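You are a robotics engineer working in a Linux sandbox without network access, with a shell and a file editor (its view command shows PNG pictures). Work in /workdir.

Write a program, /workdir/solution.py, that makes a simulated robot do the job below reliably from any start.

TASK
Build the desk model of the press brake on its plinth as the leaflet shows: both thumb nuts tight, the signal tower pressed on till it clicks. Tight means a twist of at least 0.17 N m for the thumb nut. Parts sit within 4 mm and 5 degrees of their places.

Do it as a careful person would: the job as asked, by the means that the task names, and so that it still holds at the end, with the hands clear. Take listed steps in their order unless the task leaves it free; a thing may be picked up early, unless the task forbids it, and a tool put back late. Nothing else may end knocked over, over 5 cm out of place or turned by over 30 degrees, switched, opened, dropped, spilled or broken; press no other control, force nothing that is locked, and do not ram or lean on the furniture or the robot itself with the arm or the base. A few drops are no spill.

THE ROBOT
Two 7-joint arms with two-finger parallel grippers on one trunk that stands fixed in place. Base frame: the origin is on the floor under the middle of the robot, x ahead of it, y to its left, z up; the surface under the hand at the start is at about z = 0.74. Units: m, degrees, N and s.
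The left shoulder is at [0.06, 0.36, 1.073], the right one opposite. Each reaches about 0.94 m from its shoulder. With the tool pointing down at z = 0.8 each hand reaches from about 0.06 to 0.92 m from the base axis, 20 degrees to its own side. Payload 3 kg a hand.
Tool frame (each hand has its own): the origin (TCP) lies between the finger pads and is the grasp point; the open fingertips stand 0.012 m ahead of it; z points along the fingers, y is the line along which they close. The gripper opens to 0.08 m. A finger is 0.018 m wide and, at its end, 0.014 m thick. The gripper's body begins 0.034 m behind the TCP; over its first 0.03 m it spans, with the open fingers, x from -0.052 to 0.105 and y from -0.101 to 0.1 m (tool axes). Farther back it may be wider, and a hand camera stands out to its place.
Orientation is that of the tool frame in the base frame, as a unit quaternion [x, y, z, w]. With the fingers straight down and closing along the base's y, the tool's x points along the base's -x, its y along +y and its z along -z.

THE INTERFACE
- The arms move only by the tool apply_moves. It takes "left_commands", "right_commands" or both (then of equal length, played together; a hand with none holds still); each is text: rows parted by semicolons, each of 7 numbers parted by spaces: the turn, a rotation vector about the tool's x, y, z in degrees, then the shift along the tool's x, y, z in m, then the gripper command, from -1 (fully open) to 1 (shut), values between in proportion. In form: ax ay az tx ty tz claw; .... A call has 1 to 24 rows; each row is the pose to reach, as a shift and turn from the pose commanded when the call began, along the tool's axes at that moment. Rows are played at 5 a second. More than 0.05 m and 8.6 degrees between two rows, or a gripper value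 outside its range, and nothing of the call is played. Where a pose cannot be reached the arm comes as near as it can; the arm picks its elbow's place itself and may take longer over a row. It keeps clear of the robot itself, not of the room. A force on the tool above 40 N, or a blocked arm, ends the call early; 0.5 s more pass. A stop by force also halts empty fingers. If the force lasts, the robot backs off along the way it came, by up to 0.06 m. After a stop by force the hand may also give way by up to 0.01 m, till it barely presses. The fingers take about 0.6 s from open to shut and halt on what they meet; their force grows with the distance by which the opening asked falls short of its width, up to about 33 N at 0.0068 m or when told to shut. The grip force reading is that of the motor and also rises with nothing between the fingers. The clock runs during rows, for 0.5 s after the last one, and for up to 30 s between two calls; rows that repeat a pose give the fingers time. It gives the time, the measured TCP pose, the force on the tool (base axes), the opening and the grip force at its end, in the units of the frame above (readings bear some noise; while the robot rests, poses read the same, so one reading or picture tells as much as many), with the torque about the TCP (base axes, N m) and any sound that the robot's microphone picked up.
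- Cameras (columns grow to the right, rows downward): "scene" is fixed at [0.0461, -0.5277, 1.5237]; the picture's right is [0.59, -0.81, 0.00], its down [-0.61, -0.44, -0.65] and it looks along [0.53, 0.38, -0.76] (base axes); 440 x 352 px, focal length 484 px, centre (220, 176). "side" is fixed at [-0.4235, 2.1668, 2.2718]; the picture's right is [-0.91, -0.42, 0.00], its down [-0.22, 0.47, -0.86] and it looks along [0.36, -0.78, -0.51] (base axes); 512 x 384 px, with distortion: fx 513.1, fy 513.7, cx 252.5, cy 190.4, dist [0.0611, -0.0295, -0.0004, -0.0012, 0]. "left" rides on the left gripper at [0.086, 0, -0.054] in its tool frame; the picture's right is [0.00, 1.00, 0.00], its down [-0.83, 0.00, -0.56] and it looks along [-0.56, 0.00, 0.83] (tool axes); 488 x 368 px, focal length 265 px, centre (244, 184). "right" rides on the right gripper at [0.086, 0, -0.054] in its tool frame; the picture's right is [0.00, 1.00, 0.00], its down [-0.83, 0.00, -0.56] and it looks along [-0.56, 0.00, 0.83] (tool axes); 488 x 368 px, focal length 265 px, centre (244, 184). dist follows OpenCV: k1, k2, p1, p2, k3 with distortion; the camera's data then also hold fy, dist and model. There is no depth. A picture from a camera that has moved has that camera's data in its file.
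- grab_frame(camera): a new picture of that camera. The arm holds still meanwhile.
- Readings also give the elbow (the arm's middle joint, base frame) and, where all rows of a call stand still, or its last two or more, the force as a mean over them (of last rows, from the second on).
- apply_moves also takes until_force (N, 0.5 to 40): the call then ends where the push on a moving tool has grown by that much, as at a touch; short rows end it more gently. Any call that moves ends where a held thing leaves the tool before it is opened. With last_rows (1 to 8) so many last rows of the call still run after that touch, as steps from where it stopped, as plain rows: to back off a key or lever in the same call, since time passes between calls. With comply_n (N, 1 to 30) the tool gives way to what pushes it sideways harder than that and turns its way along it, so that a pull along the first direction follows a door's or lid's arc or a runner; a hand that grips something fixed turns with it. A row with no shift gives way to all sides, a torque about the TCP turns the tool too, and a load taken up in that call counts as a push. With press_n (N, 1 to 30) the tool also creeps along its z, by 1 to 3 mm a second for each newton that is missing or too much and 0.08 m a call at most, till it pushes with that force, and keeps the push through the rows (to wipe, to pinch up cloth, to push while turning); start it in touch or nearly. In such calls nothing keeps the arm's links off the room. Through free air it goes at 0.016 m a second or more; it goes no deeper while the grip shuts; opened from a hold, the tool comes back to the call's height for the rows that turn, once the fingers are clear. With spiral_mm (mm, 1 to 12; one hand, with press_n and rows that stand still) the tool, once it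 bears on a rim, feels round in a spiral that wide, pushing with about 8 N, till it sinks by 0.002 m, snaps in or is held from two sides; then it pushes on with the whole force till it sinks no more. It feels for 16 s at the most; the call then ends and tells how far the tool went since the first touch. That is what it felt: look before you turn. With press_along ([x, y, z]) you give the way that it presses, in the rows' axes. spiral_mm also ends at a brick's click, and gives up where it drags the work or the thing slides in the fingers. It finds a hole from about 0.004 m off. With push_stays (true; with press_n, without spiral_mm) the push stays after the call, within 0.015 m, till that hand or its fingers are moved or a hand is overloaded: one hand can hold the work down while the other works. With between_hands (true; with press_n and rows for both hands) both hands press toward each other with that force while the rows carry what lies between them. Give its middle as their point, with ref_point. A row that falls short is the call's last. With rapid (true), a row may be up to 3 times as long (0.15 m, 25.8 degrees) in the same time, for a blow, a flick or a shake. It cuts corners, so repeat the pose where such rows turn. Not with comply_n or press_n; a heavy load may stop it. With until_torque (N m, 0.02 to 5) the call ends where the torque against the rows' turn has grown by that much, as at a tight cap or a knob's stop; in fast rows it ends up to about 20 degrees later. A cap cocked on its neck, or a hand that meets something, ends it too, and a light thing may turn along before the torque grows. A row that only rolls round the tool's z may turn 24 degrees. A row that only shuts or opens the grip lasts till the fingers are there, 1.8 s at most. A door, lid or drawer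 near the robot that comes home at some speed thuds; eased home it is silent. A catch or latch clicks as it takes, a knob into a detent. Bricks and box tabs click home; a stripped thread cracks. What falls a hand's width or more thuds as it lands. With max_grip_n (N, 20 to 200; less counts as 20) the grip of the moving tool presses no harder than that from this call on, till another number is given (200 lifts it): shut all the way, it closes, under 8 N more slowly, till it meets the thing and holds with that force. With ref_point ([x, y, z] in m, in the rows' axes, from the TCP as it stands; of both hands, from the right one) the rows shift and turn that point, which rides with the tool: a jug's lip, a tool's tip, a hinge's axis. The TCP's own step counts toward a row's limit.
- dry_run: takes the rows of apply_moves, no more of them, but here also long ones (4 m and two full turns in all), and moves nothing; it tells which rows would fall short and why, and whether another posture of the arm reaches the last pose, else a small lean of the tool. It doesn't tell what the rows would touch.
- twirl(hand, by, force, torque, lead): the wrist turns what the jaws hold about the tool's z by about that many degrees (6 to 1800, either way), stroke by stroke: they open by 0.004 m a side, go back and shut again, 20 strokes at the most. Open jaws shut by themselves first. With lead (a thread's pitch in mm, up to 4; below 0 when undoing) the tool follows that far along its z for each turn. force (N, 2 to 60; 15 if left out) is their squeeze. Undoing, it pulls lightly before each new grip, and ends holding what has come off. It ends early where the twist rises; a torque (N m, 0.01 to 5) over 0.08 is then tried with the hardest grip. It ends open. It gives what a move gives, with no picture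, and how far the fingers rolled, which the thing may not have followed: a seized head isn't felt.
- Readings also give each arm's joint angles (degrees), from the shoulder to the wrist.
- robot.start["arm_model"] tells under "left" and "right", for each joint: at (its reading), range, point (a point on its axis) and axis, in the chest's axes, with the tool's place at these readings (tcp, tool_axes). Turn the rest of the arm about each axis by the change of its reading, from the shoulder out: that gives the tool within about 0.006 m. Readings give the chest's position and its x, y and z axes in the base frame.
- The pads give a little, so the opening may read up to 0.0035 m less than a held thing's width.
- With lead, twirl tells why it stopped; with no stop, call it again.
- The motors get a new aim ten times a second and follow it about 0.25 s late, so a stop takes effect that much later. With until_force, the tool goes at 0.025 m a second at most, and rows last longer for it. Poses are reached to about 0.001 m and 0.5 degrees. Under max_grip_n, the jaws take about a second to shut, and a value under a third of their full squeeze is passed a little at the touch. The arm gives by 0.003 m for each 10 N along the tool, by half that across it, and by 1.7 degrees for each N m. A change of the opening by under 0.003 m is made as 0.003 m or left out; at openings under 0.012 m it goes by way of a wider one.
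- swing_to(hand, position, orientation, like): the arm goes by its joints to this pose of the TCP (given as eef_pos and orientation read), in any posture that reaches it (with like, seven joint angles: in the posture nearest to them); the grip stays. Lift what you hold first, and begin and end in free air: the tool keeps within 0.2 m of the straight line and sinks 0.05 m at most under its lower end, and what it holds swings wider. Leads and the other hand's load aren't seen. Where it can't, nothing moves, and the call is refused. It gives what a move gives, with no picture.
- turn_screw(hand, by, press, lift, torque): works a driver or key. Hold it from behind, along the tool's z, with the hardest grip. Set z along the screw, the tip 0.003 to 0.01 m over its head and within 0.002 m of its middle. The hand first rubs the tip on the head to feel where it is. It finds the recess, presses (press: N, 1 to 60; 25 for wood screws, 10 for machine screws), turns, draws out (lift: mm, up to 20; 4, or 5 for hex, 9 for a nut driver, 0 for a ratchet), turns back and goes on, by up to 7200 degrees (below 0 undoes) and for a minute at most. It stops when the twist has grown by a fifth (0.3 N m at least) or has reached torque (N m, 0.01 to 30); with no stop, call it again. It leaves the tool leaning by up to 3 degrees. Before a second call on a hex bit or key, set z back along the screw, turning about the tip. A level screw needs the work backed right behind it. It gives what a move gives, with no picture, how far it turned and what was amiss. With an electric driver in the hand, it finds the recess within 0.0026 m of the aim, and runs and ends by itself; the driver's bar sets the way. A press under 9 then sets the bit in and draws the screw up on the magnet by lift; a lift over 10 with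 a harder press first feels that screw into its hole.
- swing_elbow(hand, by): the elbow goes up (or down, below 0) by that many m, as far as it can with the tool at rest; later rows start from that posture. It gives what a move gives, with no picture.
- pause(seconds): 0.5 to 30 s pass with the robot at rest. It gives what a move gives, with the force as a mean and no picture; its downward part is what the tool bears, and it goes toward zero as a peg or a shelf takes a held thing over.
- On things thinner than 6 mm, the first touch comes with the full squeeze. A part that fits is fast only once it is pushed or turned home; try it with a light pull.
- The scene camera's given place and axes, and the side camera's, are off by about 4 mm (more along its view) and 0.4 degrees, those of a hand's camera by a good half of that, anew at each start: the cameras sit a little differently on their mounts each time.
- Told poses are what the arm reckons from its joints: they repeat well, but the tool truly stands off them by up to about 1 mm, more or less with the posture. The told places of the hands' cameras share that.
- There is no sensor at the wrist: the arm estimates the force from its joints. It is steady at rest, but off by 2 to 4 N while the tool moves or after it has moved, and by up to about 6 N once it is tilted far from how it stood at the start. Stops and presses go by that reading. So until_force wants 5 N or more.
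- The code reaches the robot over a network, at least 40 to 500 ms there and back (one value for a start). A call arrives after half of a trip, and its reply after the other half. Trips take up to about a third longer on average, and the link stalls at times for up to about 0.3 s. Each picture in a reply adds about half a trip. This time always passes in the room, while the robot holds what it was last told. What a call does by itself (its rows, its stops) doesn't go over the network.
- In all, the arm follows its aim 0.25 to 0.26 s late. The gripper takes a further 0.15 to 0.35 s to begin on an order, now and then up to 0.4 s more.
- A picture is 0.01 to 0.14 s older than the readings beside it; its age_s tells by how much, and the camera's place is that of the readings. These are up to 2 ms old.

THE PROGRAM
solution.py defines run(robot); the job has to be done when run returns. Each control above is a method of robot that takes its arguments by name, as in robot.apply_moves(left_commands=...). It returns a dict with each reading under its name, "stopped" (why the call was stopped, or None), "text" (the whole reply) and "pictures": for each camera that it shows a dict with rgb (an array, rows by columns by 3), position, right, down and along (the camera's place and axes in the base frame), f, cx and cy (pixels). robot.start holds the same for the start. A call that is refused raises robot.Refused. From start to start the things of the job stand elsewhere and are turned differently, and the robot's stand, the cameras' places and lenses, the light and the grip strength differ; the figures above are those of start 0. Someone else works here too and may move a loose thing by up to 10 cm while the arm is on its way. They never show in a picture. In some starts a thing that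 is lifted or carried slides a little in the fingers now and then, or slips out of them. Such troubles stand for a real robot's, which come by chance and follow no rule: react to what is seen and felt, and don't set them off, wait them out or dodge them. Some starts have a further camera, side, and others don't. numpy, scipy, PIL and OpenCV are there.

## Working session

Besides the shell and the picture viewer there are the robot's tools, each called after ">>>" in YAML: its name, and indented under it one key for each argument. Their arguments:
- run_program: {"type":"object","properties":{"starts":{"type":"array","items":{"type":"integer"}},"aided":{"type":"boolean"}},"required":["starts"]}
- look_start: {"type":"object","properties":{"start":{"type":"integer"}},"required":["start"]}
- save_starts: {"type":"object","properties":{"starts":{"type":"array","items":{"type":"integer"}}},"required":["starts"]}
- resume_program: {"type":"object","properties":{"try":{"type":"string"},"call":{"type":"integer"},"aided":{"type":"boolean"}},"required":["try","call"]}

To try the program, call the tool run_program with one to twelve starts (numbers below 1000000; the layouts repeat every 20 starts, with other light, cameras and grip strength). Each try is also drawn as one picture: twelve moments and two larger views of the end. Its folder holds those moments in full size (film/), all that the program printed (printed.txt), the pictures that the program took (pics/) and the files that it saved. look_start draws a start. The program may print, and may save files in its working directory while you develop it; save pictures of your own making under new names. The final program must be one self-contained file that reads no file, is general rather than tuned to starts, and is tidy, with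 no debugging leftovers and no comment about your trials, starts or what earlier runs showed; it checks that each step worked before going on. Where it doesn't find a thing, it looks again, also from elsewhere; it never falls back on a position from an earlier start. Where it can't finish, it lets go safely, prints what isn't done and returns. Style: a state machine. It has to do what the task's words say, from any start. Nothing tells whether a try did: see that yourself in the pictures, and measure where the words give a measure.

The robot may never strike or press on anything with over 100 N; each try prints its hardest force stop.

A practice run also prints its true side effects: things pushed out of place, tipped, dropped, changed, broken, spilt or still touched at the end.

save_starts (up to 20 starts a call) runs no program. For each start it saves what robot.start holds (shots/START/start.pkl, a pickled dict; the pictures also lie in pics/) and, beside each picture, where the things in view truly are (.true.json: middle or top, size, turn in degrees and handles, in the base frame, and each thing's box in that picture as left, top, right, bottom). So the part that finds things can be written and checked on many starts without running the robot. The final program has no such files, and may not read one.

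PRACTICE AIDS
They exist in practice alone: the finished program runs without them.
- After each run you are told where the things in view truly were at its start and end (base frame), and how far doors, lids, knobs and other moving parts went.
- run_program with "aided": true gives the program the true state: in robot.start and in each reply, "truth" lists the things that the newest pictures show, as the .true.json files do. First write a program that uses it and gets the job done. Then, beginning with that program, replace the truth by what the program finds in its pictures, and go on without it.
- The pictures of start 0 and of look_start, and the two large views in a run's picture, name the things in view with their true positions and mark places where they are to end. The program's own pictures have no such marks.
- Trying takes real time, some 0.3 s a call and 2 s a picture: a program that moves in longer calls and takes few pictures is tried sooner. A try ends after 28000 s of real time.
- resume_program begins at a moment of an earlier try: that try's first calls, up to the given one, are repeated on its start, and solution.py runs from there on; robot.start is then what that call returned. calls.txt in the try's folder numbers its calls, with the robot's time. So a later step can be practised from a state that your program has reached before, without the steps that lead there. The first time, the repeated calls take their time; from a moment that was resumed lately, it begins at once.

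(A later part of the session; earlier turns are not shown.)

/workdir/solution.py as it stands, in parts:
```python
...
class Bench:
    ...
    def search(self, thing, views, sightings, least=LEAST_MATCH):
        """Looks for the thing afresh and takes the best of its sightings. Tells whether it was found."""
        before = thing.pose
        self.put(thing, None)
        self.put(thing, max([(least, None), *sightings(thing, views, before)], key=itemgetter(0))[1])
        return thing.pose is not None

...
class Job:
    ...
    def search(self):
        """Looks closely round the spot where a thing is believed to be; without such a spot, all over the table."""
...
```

>>> run_program:
  starts: [224,235,260,261,262,266,268,269,270,271,273,277]
  aided: true

```text
start 224: the program ran to its end; ended at 1105 s after 514 calls; force stops 0; side effects: none; picture: runs/028_start224/film.png
truly, at the start (base frame, m): model plinth middle [0.669, -0.057, 0.749], turned 95.0 degrees; model bed middle [0.638, 0.264, 0.772], turned -111.0 degrees; model die middle [0.474, 0.282, 0.748], turned 143.0 degrees; model back gauge middle [0.585, 0.284, 0.774], turned -111.0 degrees; side frame middle [0.7, -0.219, 0.815], turned -85.0 degrees; side frame middle [0.704, -0.269, 0.815], turned -85.0 degrees; tie bar middle [0.684, 0.246, 0.762], turned -111.0 degrees; model ram middle [0.731, 0.228, 0.775], turned -111.0 degrees; drive housing middle [0.439, 0.023, 0.76], turned 120.0 degrees; drive housing middle [0.49, 0.167, 0.76], turned 38.0 degrees; top cover middle [0.513, -0.466, 0.754], turned -146.0 degrees; fence post middle [0.689, -0.359, 0.796], turned -85.0 degrees; fence post middle [0.753, -0.354, 0.796], turned -85.0 degrees; fence panel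 middle [0.717, -0.315, 0.781], turned -85.0 degrees; thumb nut middle [0.772, 0.037, 0.747], turned 25.0 degrees; thumb nut middle [0.47, -0.041, 0.747], turned 71.0 degrees
truly, at the end (base frame, m): model plinth middle [0.669, -0.057, 0.749], turned 95.0 degrees; model bed middle [0.7, -0.038, 0.772], turned 95.0 degrees; model die middle [0.7, -0.038, 0.794], turned 95.0 degrees; model back gauge middle [0.664, -0.041, 0.774], turned 95.0 degrees; side frame middle [0.667, -0.103, 0.815], turned 95.0 degrees; side frame middle [0.655, 0.02, 0.815], turned 95.0 degrees; tie bar middle [0.624, -0.045, 0.859], turned 96.0 degrees; model ram middle [0.699, -0.038, 0.846], turned 96.0 degrees; drive housing middle [0.701, 0.004, 0.857], turned 96.0 degrees; drive housing middle [0.709, -0.078, 0.857], turned 96.0 degrees; top cover middle [0.658, -0.042, 0.892], turned -84.0 degrees; fence post middle [0.718, -0.143, 0.797], turned 6.0 degrees; fence post middle [0.642, -0.15, 0.797], turned -159.0 degrees; fence panel middle [0.68, -0.146, 0.806], turned -84.0 degrees; thumb nut middle [0.664, -0.103, 0.888], turned 139.0 degrees; thumb nut middle [0.652, 0.019, 0.888], turned 53.0 degrees
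The model is built.

start 235: the program ran to its end; ended at 1272 s after 535 calls; force stops 0; side effects: none; picture: runs/028_start235/film.png
truly, at the start (base frame, m): model plinth middle [0.617, -0.003, 0.749], turned -55.0 degrees; model bed middle [0.703, 0.29, 0.772], turned -90.0 degrees; model die middle [0.784, 0.075, 0.748], turned -80.0 degrees; model back gauge middle [0.646, 0.29, 0.774], turned -90.0 degrees; side frame middle [0.68, -0.219, 0.815], turned -94.0 degrees; side frame middle [0.677, -0.269, 0.815], turned -94.0 degrees; tie bar middle [0.753, 0.29, 0.762], turned -90.0 degrees; model ram middle [0.802, 0.289, 0.775], turned -90.0 degrees; drive housing middle [0.565, 0.237, 0.76], turned 135.0 degrees; drive housing middle [0.423, -0.103, 0.76], turned 110.0 degrees; top cover middle [0.5, -0.222, 0.754], turned 145.0 degrees; fence post middle [0.648, -0.356, 0.796], turned -94.0 degrees; fence post middle [0.712, -0.36, 0.796], turned -94.0 degrees; fence panel middle [0.683, -0.316, 0.781], turned -94.0 degrees; thumb nut middle [0.476, -0.111, 0.747], turned 85.0 degrees; thumb nut middle [0.808, -0.092, 0.747], turned -37.0 degrees
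truly, at the end (base frame, m): model plinth middle [0.617, -0.003, 0.749], turned -55.0 degrees; model bed middle [0.6, -0.035, 0.772], turned 125.0 degrees; model die middle [0.6, -0.034, 0.794], turned -55.0 degrees; model back gauge middle [0.629, -0.014, 0.774], turned -55.0 degrees; side frame middle [0.596, 0.039, 0.815], turned -55.0 degrees; side frame middle [0.667, -0.063, 0.815], turned -56.0 degrees; tie bar middle [0.662, 0.009, 0.859], turned 125.0 degrees; model ram middle [0.6, -0.034, 0.846], turned 125.0 degrees; drive housing middle [0.619, -0.07, 0.857], turned -55.0 degrees; drive housing middle [0.572, -0.003, 0.857], turned -55.0 degrees; top cover middle [0.634, -0.01, 0.892], turned 126.0 degrees; fence post middle [0.595, 0.092, 0.797], turned 58.0 degrees; fence post middle [0.533, 0.048, 0.797], turned -146.0 degrees; fence panel middle [0.564, 0.07, 0.806], turned -55.0 degrees; thumb nut middle [0.67, -0.061, 0.888], turned 68.0 degrees; thumb nut middle [0.599, 0.04, 0.888], turned -60.0 degrees
The model is built.

start 260: the program ran to its end; ended at 1279 s after 546 calls; force stops 0; side effects: none; picture: runs/028_start260/film.png
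truly, at the start (base frame, m): model plinth middle [0.579, -0.025, 0.749], turned -84.0 degrees; model bed middle [0.63, 0.24, 0.772], turned -112.0 degrees; model die middle [0.756, -0.07, 0.748], turned 115.0 degrees; model back gauge middle [0.577, 0.261, 0.774], turned -112.0 degrees; side frame middle [0.627, -0.225, 0.815], turned -87.0 degrees; side frame middle [0.629, -0.275, 0.815], turned -87.0 degrees; tie bar middle [0.677, 0.221, 0.762], turned -112.0 degrees; model ram middle [0.722, 0.203, 0.775], turned -112.0 degrees; drive housing middle [0.441, -0.096, 0.76], turned -165.0 degrees; drive housing middle [0.463, 0.026, 0.76], turned -114.0 degrees; top cover middle [0.48, -0.341, 0.754], turned 159.0 degrees; fence post middle [0.611, -0.364, 0.796], turned -87.0 degrees; fence post middle [0.675, -0.361, 0.796], turned -87.0 degrees; fence panel middle [0.641, -0.321, 0.781], turned -87.0 degrees; thumb nut middle [0.475, -0.26, 0.747], turned -46.0 degrees; thumb nut middle [0.748, -0.377, 0.747], turned 77.0 degrees
truly, at the end (base frame, m): model plinth middle [0.579, -0.025, 0.749], turned -84.0 degrees; model bed middle [0.549, -0.044, 0.772], turned 96.0 degrees; model die middle [0.549, -0.044, 0.794], turned -84.0 degrees; model back gauge middle [0.585, -0.04, 0.774], turned -84.0 degrees; side frame middle [0.581, 0.021, 0.815], turned -84.0 degrees; side frame middle [0.595, -0.102, 0.815], turned -85.0 degrees; tie bar middle [0.625, -0.037, 0.859], turned 96.0 degrees; model ram middle [0.55, -0.044, 0.846], turned 96.0 degrees; drive housing middle [0.54, -0.005, 0.857], turned -84.0 degrees; drive housing middle [0.548, -0.086, 0.857], turned -84.0 degrees; top cover middle [0.592, -0.04, 0.892], turned 96.0 degrees; fence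 post middle [0.606, 0.068, 0.797], turned 21.0 degrees; fence post middle [0.53, 0.061, 0.797], turned -129.0 degrees; fence panel middle [0.641, -0.321, 0.781], turned -87.0 degrees; thumb nut middle [0.584, 0.021, 0.888], turned -69.0 degrees; thumb nut middle [0.598, -0.102, 0.888], turned -64.0 degrees
Not done: signal tower, fence panel

start 261: the program ran to its end; ended at 633 s after 319 calls; force stops 0; side effects: none; picture: runs/028_start261/film.png
truly, at the start (base frame, m): model plinth middle [0.573, -0.079, 0.749], turned 134.0 degrees; model bed middle [0.571, 0.188, 0.772], turned -110.0 degrees; model die middle [0.37, -0.057, 0.748], turned 76.0 degrees; model back gauge middle [0.517, 0.208, 0.774], turned -110.0 degrees; side frame middle [0.556, -0.297, 0.815], turned -84.0 degrees; side frame middle [0.561, -0.347, 0.815], turned -84.0 degrees; tie bar middle [0.618, 0.17, 0.762], turned -110.0 degrees; model ram middle [0.664, 0.153, 0.775], turned -110.0 degrees; drive housing middle [0.419, 0.183, 0.76], turned 69.0 degrees; drive housing middle [0.344, 0.168, 0.76], turned 69.0 degrees; top cover middle [0.406, -0.426, 0.754], turned -131.0 degrees; fence post middle [0.548, -0.437, 0.796], turned -84.0 degrees; fence post middle [0.612, -0.43, 0.796], turned -84.0 degrees; fence panel middle [0.575, -0.392, 0.781], turned -84.0 degrees; thumb nut middle [0.695, -0.27, 0.747], turned -131.0 degrees; thumb nut middle [0.428, 0.012, 0.747], turned 91.0 degrees
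truly, at the end (base frame, m): model plinth middle [0.573, -0.079, 0.749], turned 134.0 degrees; model bed middle [0.571, 0.188, 0.773], turned -110.0 degrees; model die middle [0.37, -0.057, 0.748], turned 76.0 degrees; model back gauge middle [0.645, 0.182, 0.778], turned 15.0 degrees; side frame middle [0.556, -0.297, 0.815], turned -84.0 degrees; side frame middle [0.561, -0.347, 0.815], turned -84.0 degrees; tie bar middle [0.617, 0.171, 0.762], turned -110.0 degrees; model ram middle [0.664, 0.153, 0.775], turned -110.0 degrees; drive housing middle [0.419, 0.183, 0.76], turned 69.0 degrees; drive housing middle [0.344, 0.168, 0.76], turned 69.0 degrees; top cover middle [0.406, -0.426, 0.754], turned -131.0 degrees; fence post middle [0.548, -0.437, 0.796], turned -84.0 degrees; fence post middle [0.612, -0.43, 0.796], turned -84.0 degrees; fence panel middle [0.575, -0.392, 0.781], turned -84.0 degrees; thumb nut middle [0.695, -0.27, 0.747], turned -131.0 degrees; thumb nut middle [0.428, 0.012, 0.747], turned 91.0 degrees
Not done: back gauge, bed, die, side frame, side frame, ram, tie bar, drive housing, drive housing, top cover, thumb nut, thumb nut, fence post, fence post, signal tower, fence panel

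start 262: the program ran to its end; ended at 1259 s after 580 calls; force stops 0; side effects: none; picture: runs/028_start262/film.png
truly, at the start (base frame, m): model plinth middle [0.63, -0.026, 0.749], turned 173.0 degrees; model bed middle [0.727, 0.289, 0.772], turned -96.0 degrees; model die middle [0.564, 0.247, 0.748], turned 16.0 degrees; model back gauge middle [0.671, 0.295, 0.774], turned -96.0 degrees; side frame middle [0.726, -0.173, 0.815], turned -90.0 degrees; side frame middle [0.726, -0.223, 0.815], turned -90.0 degrees; tie bar middle [0.777, 0.283, 0.762], turned -96.0 degrees; model ram middle [0.826, 0.278, 0.775], turned -96.0 degrees; drive housing middle [0.611, -0.19, 0.76], turned 116.0 degrees; drive housing middle [0.535, -0.191, 0.76], turned -97.0 degrees; top cover middle [0.558, -0.282, 0.754], turned 175.0 degrees; fence post middle [0.703, -0.312, 0.796], turned -90.0 degrees; fence post middle [0.767, -0.312, 0.796], turned -90.0 degrees; fence panel middle [0.735, -0.27, 0.781], turned -90.0 degrees; thumb nut middle [0.532, -0.141, 0.747], turned 108.0 degrees; thumb nut middle [0.889, -0.307, 0.747], turned -166.0 degrees
truly, at the end (base frame, m): model plinth middle [0.63, -0.026, 0.749], turned 173.0 degrees; model bed middle [0.618, 0.008, 0.772], turned 173.0 degrees; model die middle [0.618, 0.008, 0.794], turned -7.0 degrees; model back gauge middle [0.614, -0.028, 0.774], turned 173.0 degrees; side frame middle [0.675, -0.038, 0.815], turned 173.0 degrees; side frame middle [0.552, -0.024, 0.815], turned 173.0 degrees; tie bar middle [0.609, -0.067, 0.859], turned 173.0 degrees; model ram middle [0.618, 0.007, 0.846], turned 173.0 degrees; drive housing middle [0.66, 0.008, 0.857], turned 173.0 degrees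; drive housing middle [0.578, 0.018, 0.857], turned 173.0 degrees; top cover middle [0.614, -0.034, 0.892], turned 174.0 degrees; fence post middle [0.715, -0.073, 0.797], turned -89.0 degrees; fence post middle [0.724, 0.003, 0.797], turned 83.0 degrees; fence panel middle [0.72, -0.035, 0.806], turned -7.0 degrees; thumb nut middle [0.675, -0.041, 0.888], turned 5.0 degrees; thumb nut middle [0.551, -0.026, 0.888], turned -120.0 degrees
The model is built.

start 266: the program ran to its end; ended at 1272 s after 513 calls; force stops 0; side effects: none; picture: runs/028_start266/film.png
truly, at the start (base frame, m): model plinth middle [0.662, -0.015, 0.749], turned 91.0 degrees; model bed middle [0.644, 0.237, 0.772], turned -72.0 degrees; model die middle [0.508, -0.19, 0.748], turned -148.0 degrees; model back gauge middle [0.59, 0.219, 0.774], turned -72.0 degrees; side frame middle [0.676, -0.224, 0.815], turned -90.0 degrees; side frame middle [0.676, -0.274, 0.815], turned -90.0 degrees; tie bar middle [0.691, 0.253, 0.762], turned -72.0 degrees; model ram middle [0.738, 0.269, 0.775], turned -72.0 degrees; drive housing middle [0.779, 0.086, 0.76], turned 88.0 degrees; drive housing middle [0.809, 0.015, 0.76], turned -83.0 degrees; top cover middle [0.49, -0.349, 0.754], turned -108.0 degrees; fence post middle [0.653, -0.362, 0.796], turned -90.0 degrees; fence post middle [0.717, -0.362, 0.796], turned -90.0 degrees; fence panel middle [0.685, -0.32, 0.781], turned -90.0 degrees; thumb nut middle [0.772, -0.095, 0.747], turned -6.0 degrees; thumb nut middle [0.788, -0.412, 0.747], turned -166.0 degrees
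truly, at the end (base frame, m): model plinth middle [0.662, -0.015, 0.749], turned 91.0 degrees; model bed middle [0.694, 0.002, 0.772], turned -89.0 degrees; model die middle [0.694, 0.002, 0.794], turned 91.0 degrees; model back gauge middle [0.658, 0.001, 0.774], turned 91.0 degrees; side frame middle [0.656, -0.061, 0.815], turned 90.0 degrees; side frame middle [0.654, 0.063, 0.815], turned 91.0 degrees; tie bar middle [0.618, 0.001, 0.859], turned -89.0 degrees; model ram middle [0.693, 0.002, 0.846], turned -89.0 degrees; drive housing middle [0.7, -0.039, 0.857], turned 91.0 degrees; drive housing middle [0.698, 0.043, 0.857], turned 91.0 degrees; top cover middle [0.651, 0.001, 0.892], turned -89.0 degrees; fence post middle [0.628, -0.105, 0.797], turned -164.0 degrees; fence post middle [0.717, -0.361, 0.796], turned -90.0 degrees; fence panel middle [0.685, -0.319, 0.781], turned -90.0 degrees; thumb nut middle [0.653, -0.061, 0.888], turned 168.0 degrees; thumb nut middle [0.651, 0.063, 0.888], turned -173.0 degrees
Not done: fence post, signal tower, fence panel

start 268: the program ran to its end; ended at 1345 s after 543 calls; force stops 0; side effects: none; picture: runs/028_start268/film.png
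truly, at the start (base frame, m): model plinth middle [0.708, 0.023, 0.749], turned -88.0 degrees; model bed middle [0.722, 0.263, 0.772], turned -103.0 degrees; model die middle [0.531, 0.209, 0.748], turned -118.0 degrees; model back gauge middle [0.667, 0.276, 0.774], turned -103.0 degrees; side frame middle [0.775, -0.196, 0.815], turned -103.0 degrees; side frame middle [0.764, -0.245, 0.815], turned -103.0 degrees; tie bar middle [0.771, 0.252, 0.762], turned -103.0 degrees; model ram middle [0.819, 0.241, 0.775], turned -103.0 degrees; drive housing middle [0.823, -0.033, 0.76], turned -179.0 degrees; drive housing middle [0.505, -0.113, 0.76], turned 116.0 degrees; top cover middle [0.632, -0.368, 0.754], turned 101.0 degrees; fence post middle [0.722, -0.326, 0.796], turned -103.0 degrees; fence post middle [0.784, -0.34, 0.796], turned -103.0 degrees; fence panel middle [0.762, -0.292, 0.781], turned -103.0 degrees; thumb nut middle [0.587, -0.166, 0.747], turned -45.0 degrees; thumb nut middle [0.594, 0.187, 0.747], turned 80.0 degrees
truly, at the end (base frame, m): model plinth middle [0.681, -0.013, 0.749], turned -87.0 degrees; model bed middle [0.65, -0.031, 0.772], turned 93.0 degrees; model die middle [0.65, -0.031, 0.794], turned 93.0 degrees; model back gauge middle [0.686, -0.028, 0.774], turned -87.0 degrees; side frame middle [0.685, 0.033, 0.815], turned -87.0 degrees; side frame middle [0.692, -0.09, 0.815], turned -87.0 degrees; tie bar middle [0.725, -0.027, 0.859], turned 93.0 degrees; model ram middle [0.651, -0.03, 0.846], turned 93.0 degrees; drive housing middle [0.647, -0.072, 0.857], turned -87.0 degrees; drive housing middle [0.642, 0.01, 0.857], turned -87.0 degrees; top cover middle [0.692, -0.028, 0.892], turned 94.0 degrees; fence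 post middle [0.722, -0.324, 0.796], turned -103.0 degrees; fence post middle [0.784, -0.338, 0.796], turned -103.0 degrees; fence panel middle [0.763, -0.29, 0.781], turned -103.0 degrees; thumb nut middle [0.695, -0.09, 0.888], turned -98.0 degrees; thumb nut middle [0.688, 0.033, 0.888], turned 52.0 degrees
Not done: fence post, fence post, signal tower, fence panel

start 269: the program ran to its end; ended at 1289 s after 559 calls; force stops 0; side effects: none; picture: runs/028_start269/film.png
truly, at the start (base frame, m): model plinth middle [0.682, 0.009, 0.749], turned 97.0 degrees; model bed middle [0.686, 0.3, 0.772], turned -83.0 degrees; model die middle [0.522, 0.079, 0.748], turned -160.0 degrees; model back gauge middle [0.63, 0.294, 0.774], turned -83.0 degrees; side frame middle [0.761, -0.187, 0.815], turned -89.0 degrees; side frame middle [0.761, -0.237, 0.815], turned -89.0 degrees; tie bar middle [0.736, 0.306, 0.762], turned -83.0 degrees; model ram middle [0.785, 0.311, 0.775], turned -83.0 degrees; drive housing middle [0.538, -0.14, 0.76], turned -154.0 degrees; drive housing middle [0.5, -0.004, 0.76], turned -116.0 degrees; top cover middle [0.578, -0.351, 0.754], turned 151.0 degrees; fence post middle [0.74, -0.326, 0.796], turned -89.0 degrees; fence post middle [0.804, -0.325, 0.796], turned -89.0 degrees; fence panel middle [0.771, -0.284, 0.781], turned -89.0 degrees; thumb nut middle [0.532, 0.159, 0.747], turned -166.0 degrees; thumb nut middle [0.788, -0.043, 0.747], turned 89.0 degrees
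truly, at the end (base frame, m): model plinth middle [0.682, 0.009, 0.749], turned 97.0 degrees; model bed middle [0.712, 0.029, 0.772], turned -83.0 degrees; model die middle [0.712, 0.029, 0.794], turned 96.0 degrees; model back gauge middle [0.678, 0.024, 0.774], turned 97.0 degrees; side frame middle [0.666, 0.085, 0.815], turned 96.0 degrees; side frame middle [0.681, -0.038, 0.815], turned 97.0 degrees; tie bar middle [0.637, 0.02, 0.859], turned 97.0 degrees; model ram middle [0.711, 0.028, 0.846], turned -83.0 degrees; drive housing middle [0.722, -0.011, 0.857], turned 97.0 degrees; drive housing middle [0.712, 0.07, 0.857], turned 97.0 degrees; top cover middle [0.67, 0.024, 0.892], turned 97.0 degrees; fence post middle [0.657, -0.085, 0.797], turned -158.0 degrees; fence post middle [0.733, -0.076, 0.797], turned 6.0 degrees; fence panel middle [0.771, -0.284, 0.781], turned -89.0 degrees; thumb nut middle [0.663, 0.085, 0.888], turned -180.0 degrees; thumb nut middle [0.678, -0.038, 0.888], turned 73.0 degrees
Not done: signal tower, fence panel

start 270: the program ran to its end; ended at 1297 s after 540 calls; force stops 0; side effects: none; picture: runs/028_start270/film.png
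truly, at the start (base frame, m): model plinth middle [0.682, 0.004, 0.749], turned -61.0 degrees; model bed middle [0.635, 0.255, 0.772], turned -90.0 degrees; model die middle [0.478, 0.182, 0.748], turned 62.0 degrees; model back gauge middle [0.578, 0.255, 0.774], turned -90.0 degrees; side frame middle [0.668, -0.178, 0.815], turned -102.0 degrees; side frame middle [0.657, -0.226, 0.815], turned -102.0 degrees; tie bar middle [0.685, 0.255, 0.762], turned -90.0 degrees; model ram middle [0.734, 0.255, 0.775], turned -90.0 degrees; drive housing middle [0.507, 0.021, 0.76], turned -161.0 degrees; drive housing middle [0.456, -0.014, 0.76], turned -64.0 degrees; top cover middle [0.482, -0.139, 0.754], turned 166.0 degrees; fence post middle [0.616, -0.308, 0.796], turned -102.0 degrees; fence post middle [0.679, -0.321, 0.796], turned -102.0 degrees; fence panel middle [0.656, -0.274, 0.781], turned -102.0 degrees; thumb nut middle [0.443, -0.23, 0.747], turned 94.0 degrees; thumb nut middle [0.634, -0.4, 0.747], turned 142.0 degrees
truly, at the end (base frame, m): model plinth middle [0.682, 0.004, 0.749], turned -61.0 degrees; model bed middle [0.663, -0.026, 0.772], turned -61.0 degrees; model die middle [0.663, -0.026, 0.794], turned -61.0 degrees; model back gauge middle [0.694, -0.008, 0.774], turned -61.0 degrees; side frame middle [0.666, 0.047, 0.815], turned -61.0 degrees; side frame middle [0.726, -0.061, 0.815], turned -61.0 degrees; tie bar middle [0.729, 0.01, 0.859], turned -61.0 degrees; model ram middle [0.663, -0.026, 0.846], turned -61.0 degrees; drive housing middle [0.638, 0.007, 0.857], turned -61.0 degrees; drive housing middle [0.678, -0.064, 0.857], turned -61.0 degrees; top cover middle [0.699, -0.006, 0.892], turned 120.0 degrees; fence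 post middle [0.67, 0.1, 0.797], turned 29.0 degrees; fence post middle [0.604, 0.063, 0.797], turned -167.0 degrees; fence panel middle [0.637, 0.082, 0.806], turned -61.0 degrees; thumb nut middle [0.669, 0.048, 0.888], turned 83.0 degrees; thumb nut middle [0.729, -0.06, 0.888], turned 66.0 degrees
The model is built.

start 271: the program ran to its end; ended at 1811 s after 714 calls; force stops 0; side effects: none; picture: runs/028_start271/film.png
truly, at the start (base frame, m): model plinth middle [0.597, 0.01, 0.749], turned -90.0 degrees; model bed middle [0.599, 0.301, 0.772], turned -116.0 degrees; model die middle [0.493, 0.063, 0.748], turned 91.0 degrees; model back gauge middle [0.548, 0.326, 0.774], turned -116.0 degrees; side frame middle [0.626, -0.186, 0.815], turned -97.0 degrees; side frame middle [0.619, -0.236, 0.815], turned -97.0 degrees; tie bar middle [0.644, 0.28, 0.762], turned -116.0 degrees; model ram middle [0.688, 0.258, 0.775], turned -116.0 degrees; drive housing middle [0.414, -0.101, 0.76], turned -154.0 degrees; drive housing middle [0.711, -0.052, 0.76], turned 66.0 degrees; top cover middle [0.442, -0.326, 0.754], turned -128.0 degrees; fence post middle [0.585, -0.32, 0.796], turned -97.0 degrees; fence post middle [0.649, -0.329, 0.796], turned -97.0 degrees; fence panel middle [0.622, -0.283, 0.781], turned -97.0 degrees; thumb nut middle [0.422, 0.019, 0.747], turned 77.0 degrees; thumb nut middle [0.387, -0.22, 0.747], turned 117.0 degrees
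truly, at the end (base frame, m): model plinth middle [0.597, 0.01, 0.749], turned -90.0 degrees; model bed middle [0.565, -0.006, 0.772], turned 90.0 degrees; model die middle [0.565, -0.006, 0.794], turned -90.0 degrees; model back gauge middle [0.601, -0.006, 0.774], turned -90.0 degrees; side frame middle [0.604, 0.056, 0.815], turned -90.0 degrees; side frame middle [0.604, -0.068, 0.815], turned -90.0 degrees; tie bar middle [0.641, -0.006, 0.859], turned 90.0 degrees; model ram middle [0.566, -0.006, 0.846], turned 90.0 degrees; drive housing middle [0.56, -0.046, 0.857], turned -90.0 degrees; drive housing middle [0.56, 0.036, 0.857], turned -90.0 degrees; top cover middle [0.606, -0.006, 0.892], turned -90.0 degrees; fence post middle [0.585, -0.32, 0.796], turned -97.0 degrees; fence post middle [0.649, -0.329, 0.796], turned -97.0 degrees; fence panel middle [0.622, -0.283, 0.781], turned -97.0 degrees; thumb nut middle [0.606, 0.056, 0.888], turned 18.0 degrees; thumb nut middle [0.425, -0.331, 0.747], turned -110.0 degrees
Not done: thumb nut, thumb nut, fence post, fence post, signal tower, fence panel

start 273: the program ran to its end; ended at 1307 s after 553 calls; force stops 0; side effects: none; picture: runs/028_start273/film.png
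truly, at the start (base frame, m): model plinth middle [0.579, -0.05, 0.749], turned -66.0 degrees; model bed middle [0.578, 0.212, 0.772], turned -91.0 degrees; model die middle [0.396, -0.034, 0.748], turned -54.0 degrees; model back gauge middle [0.522, 0.213, 0.774], turned -91.0 degrees; side frame middle [0.628, -0.248, 0.815], turned -91.0 degrees; side frame middle [0.627, -0.298, 0.815], turned -91.0 degrees; tie bar middle [0.628, 0.212, 0.762], turned -91.0 degrees; model ram middle [0.678, 0.211, 0.775], turned -91.0 degrees; drive housing middle [0.462, 0.121, 0.76], turned -69.0 degrees; drive housing middle [0.718, -0.077, 0.76], turned -83.0 degrees; top cover middle [0.474, -0.281, 0.754], turned 166.0 degrees; fence post middle [0.602, -0.386, 0.796], turned -91.0 degrees; fence post middle [0.666, -0.387, 0.796], turned -91.0 degrees; fence panel middle [0.635, -0.345, 0.781], turned -91.0 degrees; thumb nut middle [0.709, -0.011, 0.747], turned 92.0 degrees; thumb nut middle [0.493, -0.384, 0.747], turned 61.0 degrees
truly, at the end (base frame, m): model plinth middle [0.579, -0.05, 0.749], turned -66.0 degrees; model bed middle [0.556, -0.077, 0.772], turned -66.0 degrees; model die middle [0.556, -0.077, 0.794], turned -66.0 degrees; model back gauge middle [0.589, -0.062, 0.774], turned -66.0 degrees; side frame middle [0.566, -0.005, 0.815], turned -66.0 degrees; side frame middle [0.617, -0.118, 0.815], turned -66.0 degrees; tie bar middle [0.625, -0.047, 0.859], turned -66.0 degrees; model ram middle [0.557, -0.077, 0.846], turned -66.0 degrees; drive housing middle [0.534, -0.042, 0.857], turned -66.0 degrees; drive housing middle [0.568, -0.117, 0.857], turned -66.0 degrees; top cover middle [0.594, -0.059, 0.892], turned 114.0 degrees;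 fence post middle [0.575, 0.047, 0.797], turned 39.0 degrees; fence post middle [0.505, 0.016, 0.797], turned -111.0 degrees; fence panel middle [0.54, 0.031, 0.806], turned -65.0 degrees; thumb nut middle [0.569, -0.003, 0.888], turned -122.0 degrees; thumb nut middle [0.62, -0.116, 0.888], turned 37.0 degrees
The model is built.

start 277: the program ran to its end; ended at 1352 s after 521 calls; force stops 0; side effects: none; picture: runs/028_start277/film.png
truly, at the start (base frame, m): model plinth middle [0.678, 0.089, 0.749], turned 87.0 degrees; model bed middle [0.684, 0.323, 0.772], turned -91.0 degrees; model die middle [0.527, 0.388, 0.748], turned -1.0 degrees; model back gauge middle [0.627, 0.324, 0.774], turned -91.0 degrees; side frame middle [0.762, -0.164, 0.815], turned -81.0 degrees; side frame middle [0.77, -0.213, 0.815], turned -81.0 degrees; tie bar middle [0.734, 0.322, 0.762], turned -91.0 degrees; model ram middle [0.783, 0.321, 0.775], turned -91.0 degrees; drive housing middle [0.795, 0.071, 0.76], turned -136.0 degrees; drive housing middle [0.803, -0.071, 0.76], turned 113.0 degrees; top cover middle [0.545, -0.227, 0.754], turned -126.0 degrees; fence post middle [0.762, -0.304, 0.796], turned -81.0 degrees; fence post middle [0.825, -0.294, 0.796], turned -81.0 degrees; fence panel middle [0.787, -0.258, 0.781], turned -81.0 degrees; thumb nut middle [0.53, -0.09, 0.747], turned 56.0 degrees; thumb nut middle [0.542, 0.029, 0.747], turned 102.0 degrees
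truly, at the end (base frame, m): model plinth middle [0.662, 0.082, 0.749], turned 87.0 degrees; model bed middle [0.694, 0.096, 0.772], turned 87.0 degrees; model die middle [0.695, 0.096, 0.794], turned -93.0 degrees; model back gauge middle [0.659, 0.098, 0.774], turned 87.0 degrees; side frame middle [0.659, 0.159, 0.815], turned 87.0 degrees; side frame middle [0.652, 0.036, 0.815], turned 87.0 degrees; tie bar middle [0.619, 0.1, 0.859], turned 87.0 degrees; model ram middle [0.694, 0.096, 0.846], turned 87.0 degrees; drive housing middle [0.702, 0.136, 0.857], turned 87.0 degrees; drive housing middle [0.698, 0.055, 0.857], turned 87.0 degrees; top cover middle [0.653, 0.098, 0.892], turned -92.0 degrees; fence post middle [0.762, -0.303, 0.796], turned -81.0 degrees; fence post middle [0.825, -0.293, 0.796], turned -81.0 degrees; fence panel middle [0.787, -0.257, 0.781], turned -81.0 degrees; thumb nut middle [0.649, 0.036, 0.888], turned 28.0 degrees; thumb nut middle [0.656, 0.16, 0.888], turned -132.0 degrees
Not done: fence post, fence post, signal tower, fence panel
```

```bash
cd /workdir; cp solution_027.py solution.py; cat > tools/flow.py <<'E'
import sys,re,itertools
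AB=dict(SURVEY='Sv',SEARCH='?',GRASP='g',TOW='TOW',DRAG='DRAG',CARRY='',HAND_OVER='H',AIM='',FOLLOW='FOLLOW',SET_DOWN='d',INSERT='i',START_THREAD='',TIGHTEN='T',PRESS='P',RELEASE='',INSPECT='.',FINISH=' FINISH',CHOOSE='',DROP='(DROP)',GIVEUP=' GIVEUP',STOP='')
for run in sys.argv[1:]:
    o='';last=None
    for l in open(run+'/log.txt'):
        w=l.split()
        if l[0].isupper():
            if w[0]=='APPROACH':
                k=w[[i for i,x in enumerate(w) if x in('left','right')][0]-1]
                if k!=last:o+=' %s%s:'%(k,re.search(r'@\d+',l)[0]);last=k
                o+='a'
            else:o+=AB.get(w[0],w[0])
        elif 'left the tool' in l or 'leaves the' in l or 'has left' in l: o+='!'
    print(run[-3:],re.sub(r'i{4,}',lambda m:'i%d'%len(m[0]),o))
E
python tools/flow.py runs/028_*
```

```text
224 Sv gauge@54:agi. bed@76:agi. nut@97:agd die@116:agi. frame@135:agi.agi. ram@176:agi. bar@198:agi. housing@222:agi.agi. cover@259:ag!?agi. nut@294:agiT.agiT. post@427:agi.agi. tower@470:agiP. panel@494:agi. FINISH
235 Sv gauge@56:agi. bed@75:agi. nut@98:a??agd die@141:agi. frame@161:agi.agi. ram@200:agi. bar@224:agi. housing@248:agi.agi. cover@290:agi. nut@309:agiT.agiT. post@442:agi.agi. tower@484:agiP. panel@511:agi. FINISH
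260 Sv gauge@50:agi. bed@69:agi. housing@94:agd die@112:aagHdaagi. frame@164:agi.agi. ram@198:agi. bar@220:agi. housing@242:ag(DROP)??agHi.agi. cover@334:agi. nut@352:agiT.agiT. post@479:agi.agi. tower@520:ag(DROP)? FINISH
261 Sv gauge@56:ag!??????????????? FINISH
262 Sv gauge@58:agi. bed@79:agi. nut@98:agd die@118:ag(DROP)?agi. frame@160:agi.agi. ram@198:ag(DROP)?agi. bar@239:agi. housing@258:agi.agi. cover@295:agi. nut@312:ag(DROP)??agiT.agiT. post@486:agi.agi. tower@528:agiP. panel@559:agi. FINISH
266 Sv gauge@58:agi. bed@80:agi. housing@101:agd die@118:ag(DROP)?agi. frame@164:agi.agi. ram@204:agi. bar@224:agi. housing@242:ag(DROP)?agdagi.agi. cover@321:agi. nut@339:ag(DROP)?agiT.agiT. post@494:agi. FINISH
268 Sv gauge@56:agi. bed@75:agi.agTOW. housing@108:agd!? die@138:ag(DROP)?agi. frame@177:agi.agi. ram@216:ag(DROP)?agi. bar@260:agi. housing@282:agHHi.agi. cover@351:ag!?a??agi. nut@416:agiT.agiT. FINISH
269 Sv gauge@52:agi. bed@74:agi. nut@93:agd die@112:agi. frame@134:agi.agi. ram@180:ag(DROP)?agi. bar@219:ag!??agHi. housing@287:agi.agi. cover@329:ag(DROP)?agi. nut@366:agiT.agiT. post@495:agi.agi. tower@532:aag(DROP)? FINISH
270 Sv gauge@52:agi. bed@71:agi. die@88:ag(DROP)?agi. frame@138:agi.agi. ram@172:agi. bar@195:agi. housing@217:ag(DROP)?agi.agi. cover@287:agi. nut@305:agiT.agiT. post@434:agi.agi. tower@476:ag(DROP)?agiP. panel@518:agi. FINISH
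271 Sv gauge@54:agi. bed@74:agi. die@95:ag!?? housing@132:agd die@152:agHi. frame@184:agi.agi. ram@221:agi. bar@241:agi. housing@263:ag(DROP)?agi.agi. cover@323:ag(DROP)??agi. nut@370:ag(DROP)??agHiT.T.T. FINISH
273 Sv gauge@56:agi. bed@75:agi. housing@92:agd die@113:ag(DROP)?agdagi. frame@169:agi.agi. ram@204:agi. bar@225:agi. housing@243:agi.agi. cover@281:agi. nut@299:ag(DROP)?agiT.agiT. post@443:agi.agi. tower@483:ag(DROP)?agiiP. panel@532:agi. FINISH
277 Sv gauge@58:agi. bed@80:agi.agTOW. housing@117:agd nut@134:a?? die@164:agi. frame@182:agi.agi. ram@224:agi. bar@247:agi. housing@271:ag(DROP)?agi.agi. cover@332:agi. nut@350:ag(DROP)?agdagiT.agiT. FINISH
```

```bash
cd /workdir; grep -E "search back|view (19|2[0-9]) " runs/028_start261/log.txt | cut -c1-200; python tools/vw.py 028_start261 20 21 22 23; sed -n '/^HAND_OVER thumb/,$p' runs/028_start271/log.txt | grep -v "^        err" | cut -c1-210 | head -100
```

```text
   #60 view 19 left
   #68 view 20 left
   #70 view 21 left
   #72 view 22 left
   #74 view 23 left
     search back gauge None 5.5s
   #79 view 24 left
   #81 view 25 left
   #85 view 26 left
   #89 view 27 left
   #92 view 28 right
   #96 view 29 right
     search back gauge (array([0.6 , 0.14, 0.78]), 45, array([ 0.25, -0.96,  0.08]), np.float64(0.3), 'truth-est [ 54.37  11.8  -20.17] yaw -30 tilt 76') 7.6s
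     search back gauge None 4.1s
     search back gauge (array([0.58, 0.2 , 0.79]), 118, array([ 0.04,  0.1 , -0.99]), np.float64(0.29), 'truth-est [ 7.73 63.2  16.96] yaw -103 tilt 76') 7.9s
     search back gauge None 4.5s
     search back gauge (array([0.6 , 0.15, 0.77]), -125, array([-0.07,  0.99,  0.1 ]), np.float64(0.3), 'truth-est [-54.35   7.37 -17.91] yaw 140 tilt 76') 7.9s
     search back gauge None 4.5s
     search back gauge (array([0.6 , 0.14, 0.76]), -122, array([-0.03,  0.99,  0.1 ]), np.float64(0.29), 'truth-est [-55.93  12.79 -16.56] yaw 137 tilt 76') 8.8s
     search back gauge None 4.5s
     search back gauge (array([0.61, 0.17, 0.76]), -107, array([0.05, 0.98, 0.19]), np.float64(0.24), 'truth-est [-20.11  19.56 -21.27] yaw 122 tilt 76') 8.1s
     search back gauge None 4.4s
     search back gauge (array([0.6 , 0.15, 0.77]), -124, array([-0.16,  0.92,  0.35]), np.float64(0.3), 'truth-est [-52.71  10.93 -19.3 ] yaw 139 tilt 76') 8.4s
     search back gauge None 4.7s
     search back gauge (array([0.6 , 0.15, 0.77]), -124, array([0.  , 0.99, 0.13]), np.float64(0.3), 'truth-est [-55.24  12.38 -14.6 ] yaw 139 tilt 76') 8.2s
HAND_OVER thumb nut @425 t=1092 cpu=141
   #426 1096s l  [ 582.7  144.7 1056.3] F [-2.8  1.8 -2.1] Mz 0.47 o 39.9 g 0
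   #427 1099s l  [ 580.5   54.3 1057.6] F [-1.7  1.4 -2.9] Mz 0.24 o 39.9 g 0
   #428 1100s r  [ 580.5   -0.9 1060.2] F [-0.3  0.7  1.4] Mz 0.26 o 22.9 g 42
   #429 view 107 right
   #430 view 108 left
     align thumb nut 1 [-0.25 -0.23  1.05  0.04 -0.05  0.01] e 0.41 c 0.87 truth-est [-1.99  0.16  5.01] yaw -0 tilt 97
     align thumb nut 1 [ 0.56 -0.39  0.96  0.02 -9.14  0.  ] e 0.51 c 0.83 truth-est [-0.91  0.32  5.4 ] yaw 0 tilt 97
     align thumb nut 1 [ 0.11 -0.23  0.04 -0.01 -0.76  0.  ] e 0.55 c 0.83 truth-est [-0.86  0.55  5.37] yaw -0 tilt 97
     align thumb nut 1 [ 0.04  0.1   0.04 -0.   -0.   -0.  ] e 0.69 c 0.84 truth-est [-0.9   0.45  5.33] yaw -0 tilt 97
   #431 1104s l {'until_force': 10} [ 579.2   10.  1060.5] F [-3.7  0.4 -1.6] Mz 0.46 o 39.9 g 0
   #432 1106s l  [ 579.    10.1 1060.7] F [-4.4  0.3  0.2] Mz 0.39 o 22.9 g 42
   #433 1107s r  [ 580.3   -1.2 1059.7] F [-0.2  1.   2. ] Mz 0.2 o 28.8 g 0
   #434 1111s r  [ 583.2 -136.1 1057.1] F [-0.7  1.9  2.5] Mz 0.16 o 28.8 g 0
CARRY thumb nut @434 t=1111 cpu=141
   #435 1116s r  [ 600.4 -390.  1240.6] F [-1.8  1.7 -0.6] Mz 0.11 o 28.8 g 0
   #436 1118s r  [ 600.3 -389.9 1240.5] F [-1.6  1.6 -0.6] Mz 0.1 o 28.8 g 0
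   #437 1122s l  [606.5  55.5 926.9] F [-1.1 -1.4  0.2] Mz 0.19 o 22.9 g 42
   #438 1129s r  [ 695.9  -98.6 1080.2] F [-1.2  1.   1.4] Mz 0.12 o 79.6 g 0
   #439 1130s r {'by': 0.1} [ 696.   -98.6 1080.3] F [-0.1  1.1  1.3] Mz 0.13 o 79.6 g 0 right hand out of reach, approached as far as the arm can: row 1
   #440 1131s r  [ 696.   -98.7 1080. ] F [-0.1  1.   1.4] Mz 0.13 o 79.6 g 0
AIM thumb nut @440 t=1131 cpu=142
   #441 view 109 left
   #442 view 110 right
     align plinth 11 [-0.6   0.28 -0.    0.    0.   -0.01] e 0.66 c 0.92 truth-est [ 0.31 -0.27  0.  ] yaw -0 tilt 0
     align plinth 11 [ 0.01 -0.37  0.36  0.    0.    0.16] e 0.81 c 0.82 truth-est [ 0.3   0.1  -0.36] yaw -0 tilt 0
     align plinth 11 [-0.08  0.14  0.33  0.    0.   -0.03] e 0.63 c 0.95 truth-est [ 0.38 -0.04 -0.69] yaw -0 tilt 0
     align top cover 1 [-0.37  0.22 -0.   -0.25 -0.   -0.  ] e 0.70 c 0.97 truth-est [-0.22 -0.37 -1.19] yaw -0 tilt 0
     align side frame 1 [ 0.12  0.04  0.    0.01 -0.   -0.  ] e 0.80 c 0.63 truth-est [-0.   -0.43 -1.19] yaw -0 tilt 0
     align side frame 1 [ 0.19 -0.07  0.    0.01 -0.   -0.  ] e 0.75 c 0.52 truth-est [-0.5  -0.32 -1.19] yaw -0 tilt 0
     align thumb nut 1 [ 0.27 -0.03 -0.66 -0.12 -0.03  0.  ] e 0.60 c 0.81 truth-est [-0.61 -0.01  4.77] yaw 0 tilt 179
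     align thumb nut 1 [ 0.24 -0.7  -0.8  -1.55 -0.02 -0.  ] e 0.61 c 0.81 truth-est [-0.58  0.36  4.91] yaw 0 tilt 179
     align thumb nut 1 [ 0.   -0.74 -0.57 -0.21 -0.01 -0.  ] e 0.61 c 0.82 truth-est [-0.58  1.06  5.49] yaw 0 tilt 179
INSERT thumb nut @442 t=1131 cpu=143
   #443 1135s l  [606.3  56.  910.8] F [-2.4 -0.8  2.1] Mz 0.08 o 22.9 g 42
   #444 1137s l  [606.4  56.  906.7] F [-3.1  0.5  1.4] Mz 0.08 o 22.9 g 42
   #445 1139s l {'until_force': 7} [606.6  56.1 893.7] F [-2.2 -0.2  0.4] Mz 0.04 o 22.9 g 41
START_THREAD thumb nut @445 t=1139 cpu=143
   #446 1144s r  [ 600.  -390.2 1239.9] F [-1.   0.9 -0.6] Mz -0.21 o 79.6 g 0
   #447 1147s l  [607.3  56.5 893.2] F [-0.7 -1.  -0.4] Mz 0.08 o 22.9 g 42
   #448 1153s l  [607.4  57.  892.9] F [-1.9 -0.6  0.2] Mz 0.13 o 22.9 g 42
   #449 1156s l  [607.5  57.2 892.8] F [-1.8 -0.3  0.2] Mz 0.03 o 22.9 g 42
TIGHTEN thumb nut @449 t=1156 cpu=144
   #450 1157s l  [607.4  56.9 892.8] F [-2.  -0.4  0.1] Mz 0.0 o 30.9 g 0
   #451 1158s l {'until_force': 10} [607.5  57.1 895.1] F [-2.6 -0.6  0.1] Mz -0.02 o 30.9 g 0
   #452 1159s l  [607.6  57.2 895.1] F [-1.7 -1.   0.5] Mz -0.03 o 30.9 g 0
   #453 1162s l  [606.9  56.1 896.4] F [-1.2 -0.7 -0.6] Mz 0.03 o 30.9 g 0
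   #454 1164s l  [607.2  56.4 896.6] F [-1.7 -0.8 -0.6] Mz 0.05 o 23.3 g 11
   #455 1167s l  [606.8  57.2 896.1] F [-1.1 -0.1  1.3] Mz 0.0 o 23.3 g 12
   #456 1169s l  [606.7  56.8 896.1] F [-1.1 -0.4  0.6] Mz -0.02 o 31.3 g 0
   #457 1172s l  [606.9  56.7 896.5] F [-1.2  0.   0.8] Mz -0.05 o 31.3 g 0
   #458 1174s l  [607.2  56.7 896.4] F [0.3 0.4 0.2] Mz -0.07 o 23.1 g 12
   #459 1177s l  [606.6  56.3 895.8] F [-1.  -1.4  2.2] Mz 0.12 o 22.9 g 11
   #460 1178s l  [606.8  56.5 895.8] F [-0.8 -1.2  0.9] Mz 0.12 o 30.9 g 0
   #461 1182s l  [607.1  56.7 896.1] F [-1.4 -1.5 -0.4] Mz 0.01 o 30.9 g 0
   #462 1183s l  [607.2  56.9 896.1] F [-1.8 -1.  -0.9] Mz 0.04 o 23.1 g 12
   #463 1186s l  [606.9  57.  895.7] F [-1.5 -0.5  0.2] Mz 0.13 o 23.1 g 11
   #464 1188s l  [606.9  57.  895.7] F [-1.5 -0.5 -0.5] Mz 0.14 o 31.1 g 0
   #465 1191s l  [607.   56.4 896. ] F [-1.5  0.1 -1.6] Mz 0.03 o 31.1 g 0
   #466 1193s l  [607.1  56.8 896.2] F [-1.2  0.3 -1.1] Mz 0.0 o 23.1 g 15
   #467 1196s l  [607.4  56.5 895.7] F [-1.8 -0.3  0.2] Mz 0.06 o 23.1 g 15
   #468 1197s l  [607.4  56.6 895.7] F [-1.1 -0.4 -1. ] Mz 0.07 o 31.3 g 0
   #469 1201s l  [606.8  56.1 896.2] F [-1.1  0.5 -0.6] Mz 0.07 o 31.3 g 0
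   #470 1202s l  [606.9  55.8 896. ] F [-0.6 -1.4  1. ] Mz 0.05 o 23.1 g 8
   #471 1205s l  [607.1  56.  895.7] F [-2.5  0.  -0.6] Mz 0.09 o 22.9 g 7
   #472 1207s l  [607.2  56.4 895.7] F [-1.5  0.5 -1.1] Mz 0.06 o 30.9 g 0
   #473 1210s l  [608.   57.1 896.1] F [-0.5 -0.1 -0.9] Mz 0.11 o 30.9 g 0
   #474 1212s l  [607.6  57.  896.4] F [-1.4 -0.6 -0.4] Mz 0.08 o 23.1 g 12
   #475 1215s l  [607.   57.6 895.9] F [-2.  -1.1 -0.1] Mz 0.15 o 23.1 g 11
   #476 1216s l  [607.   56.9 896. ] F [-1.8 -0.3 -0.8] Mz 0.12 o 31.1 g 0
   #477 1220s l  [607.3  56.3 896.6] F [-1.2  0.3  0.2] Mz 0.02 o 31.1 g 0
   #478 1221s l  [607.3  56.1 896.5] F [-2.1  0.  -0.1] Mz 0.03 o 23.3 g 12
   #479 1224s l  [606.7  56.1 895.8] F [-0.3 -0.7  0. ] Mz 0.09 o 23.3 g 12
   #480 1226s l  [606.7  56.3 895.7] F [-1.4 -0.8 -0.4] Mz 0.11 o 31.3 g 0
   #481 1229s l  [607.3  56.6 896.1] F [-2.3 -1.5 -0.2] Mz -0.04 o 31.3 g 0
   #482 1230s l  [607.2  56.7 895.9] F [-2.1 -1.4 -0.3] Mz -0.04 o 23.1 g 8
   #483 1234s l  [607.   56.5 895.8] F [-0.3 -0.4  2.8] Mz -0.05 o 23.1 g 7
   #484 1235s l  [607.   56.6 895.7] F [-1.2 -0.3 -0.6] Mz -0.07 o 31.1 g 0
   #485 1239s l  [607.   57.5 895.3] F [-1.3  0.2  1.7] Mz 0.0 o 31.1 g 0
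   #486 1240s l  [606.9  57.  895.6] F [-1.5 -0.2  0.9] Mz 0.06 o 22.3 g 42
   #487 1246s l {'until_torque': 0.3} [606.7  56.4 895.5] F [-0.9 -0.4 -0.8] Mz 0.08 o 22.3 g 42
   #488 1247s l  [606.7  56.4 895.4] F [-1.5 -0.6  0.3] Mz 0.08 o 31.3 g 0
   #489 1249s l  [607.1  56.6 895.1] F [-2.8 -0.4 -0.3] Mz 0.12 o 31.3 g 0
   #490 1250s l  [607.4  56.8 894.9] F [-2.7 -0.3 -0.4] Mz 0.12 o 22.7 g 42
   #491 1256s l {'until_torque': 0.2} [607.1  56.9 894.9] F [-1.8 -0.8 -0.8] Mz 0.06 o 22.7 g 42
   #492 1257s l  [607.   56.8 894.9] F [-1.8 -0.8 -0.8] Mz 0.05 o 30.7 g 0
   #493 1259s l  [607.4  56.8 896.7] F [-1.3 -0.4 -0.9] Mz 0.07 o 30.7 g 0
   #494 1260s l  [607.3  56.7 896.6] F [-1.1 -0.1 -1.6] Mz 0.09 o 23.1 g 12
   #495 1264s l  [607.   57.1 896. ] F [-0.6  0.7 -1.6] Mz -0.01 o 22.9 g 10
   #496 1265s l  [607.   57.1 896. ] F [-1.   1.  -1.5] Mz 0.02 o 30.9 g 0
   #497 1268s l  [607.6  56.9 896.7] F [-1.4  1.2  0.7] Mz 0.04 o 30.9 g 0
   #498 1270s l  [607.4  56.8 896.4] F [-1.6  1.1  0.3] Mz 0.12 o 22.9 g 11
   #499 1273s l  [606.9  56.6 895.9] F [-0.8 -1.2  1.2] Mz 0.0 o 22.9 g 11
   #500 1275s l  [607.3  56.5 895.8] F [ 0.  -0.2  0.6] Mz 0.02 o 30.9 g 0
   #501 1278s l  [606.9  56.7 895.3] F [-1.   0.8 -2.7] Mz -0.06 o 30.9 g 0
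   #502 1280s l  [606.9  56.8 895.2] F [-1.9 -0.9 -1.2] Mz -0.03 o 22.9 g 42
   #503 1285s l {'until_torque': 0.3} [607.   56.2 895.2] F [-2.8 -0.5  1. ] Mz 0.16 o 22.9 g 42
   #504 1287s l  [607.   56.3 895.2] F [-2.8 -0.6  1.1] Mz 0.17 o 30.9 g 0
   #505 1288s l  [607.3  56.7 895.5] F [-1.1 -0.3 -1. ] Mz 0.04 o 30.9 g 0
   #506 1290s l  [606.8  56.3 895.7] F [-1.5 -1.2 -1.1] Mz 0.04 o 22.7 g 42
```

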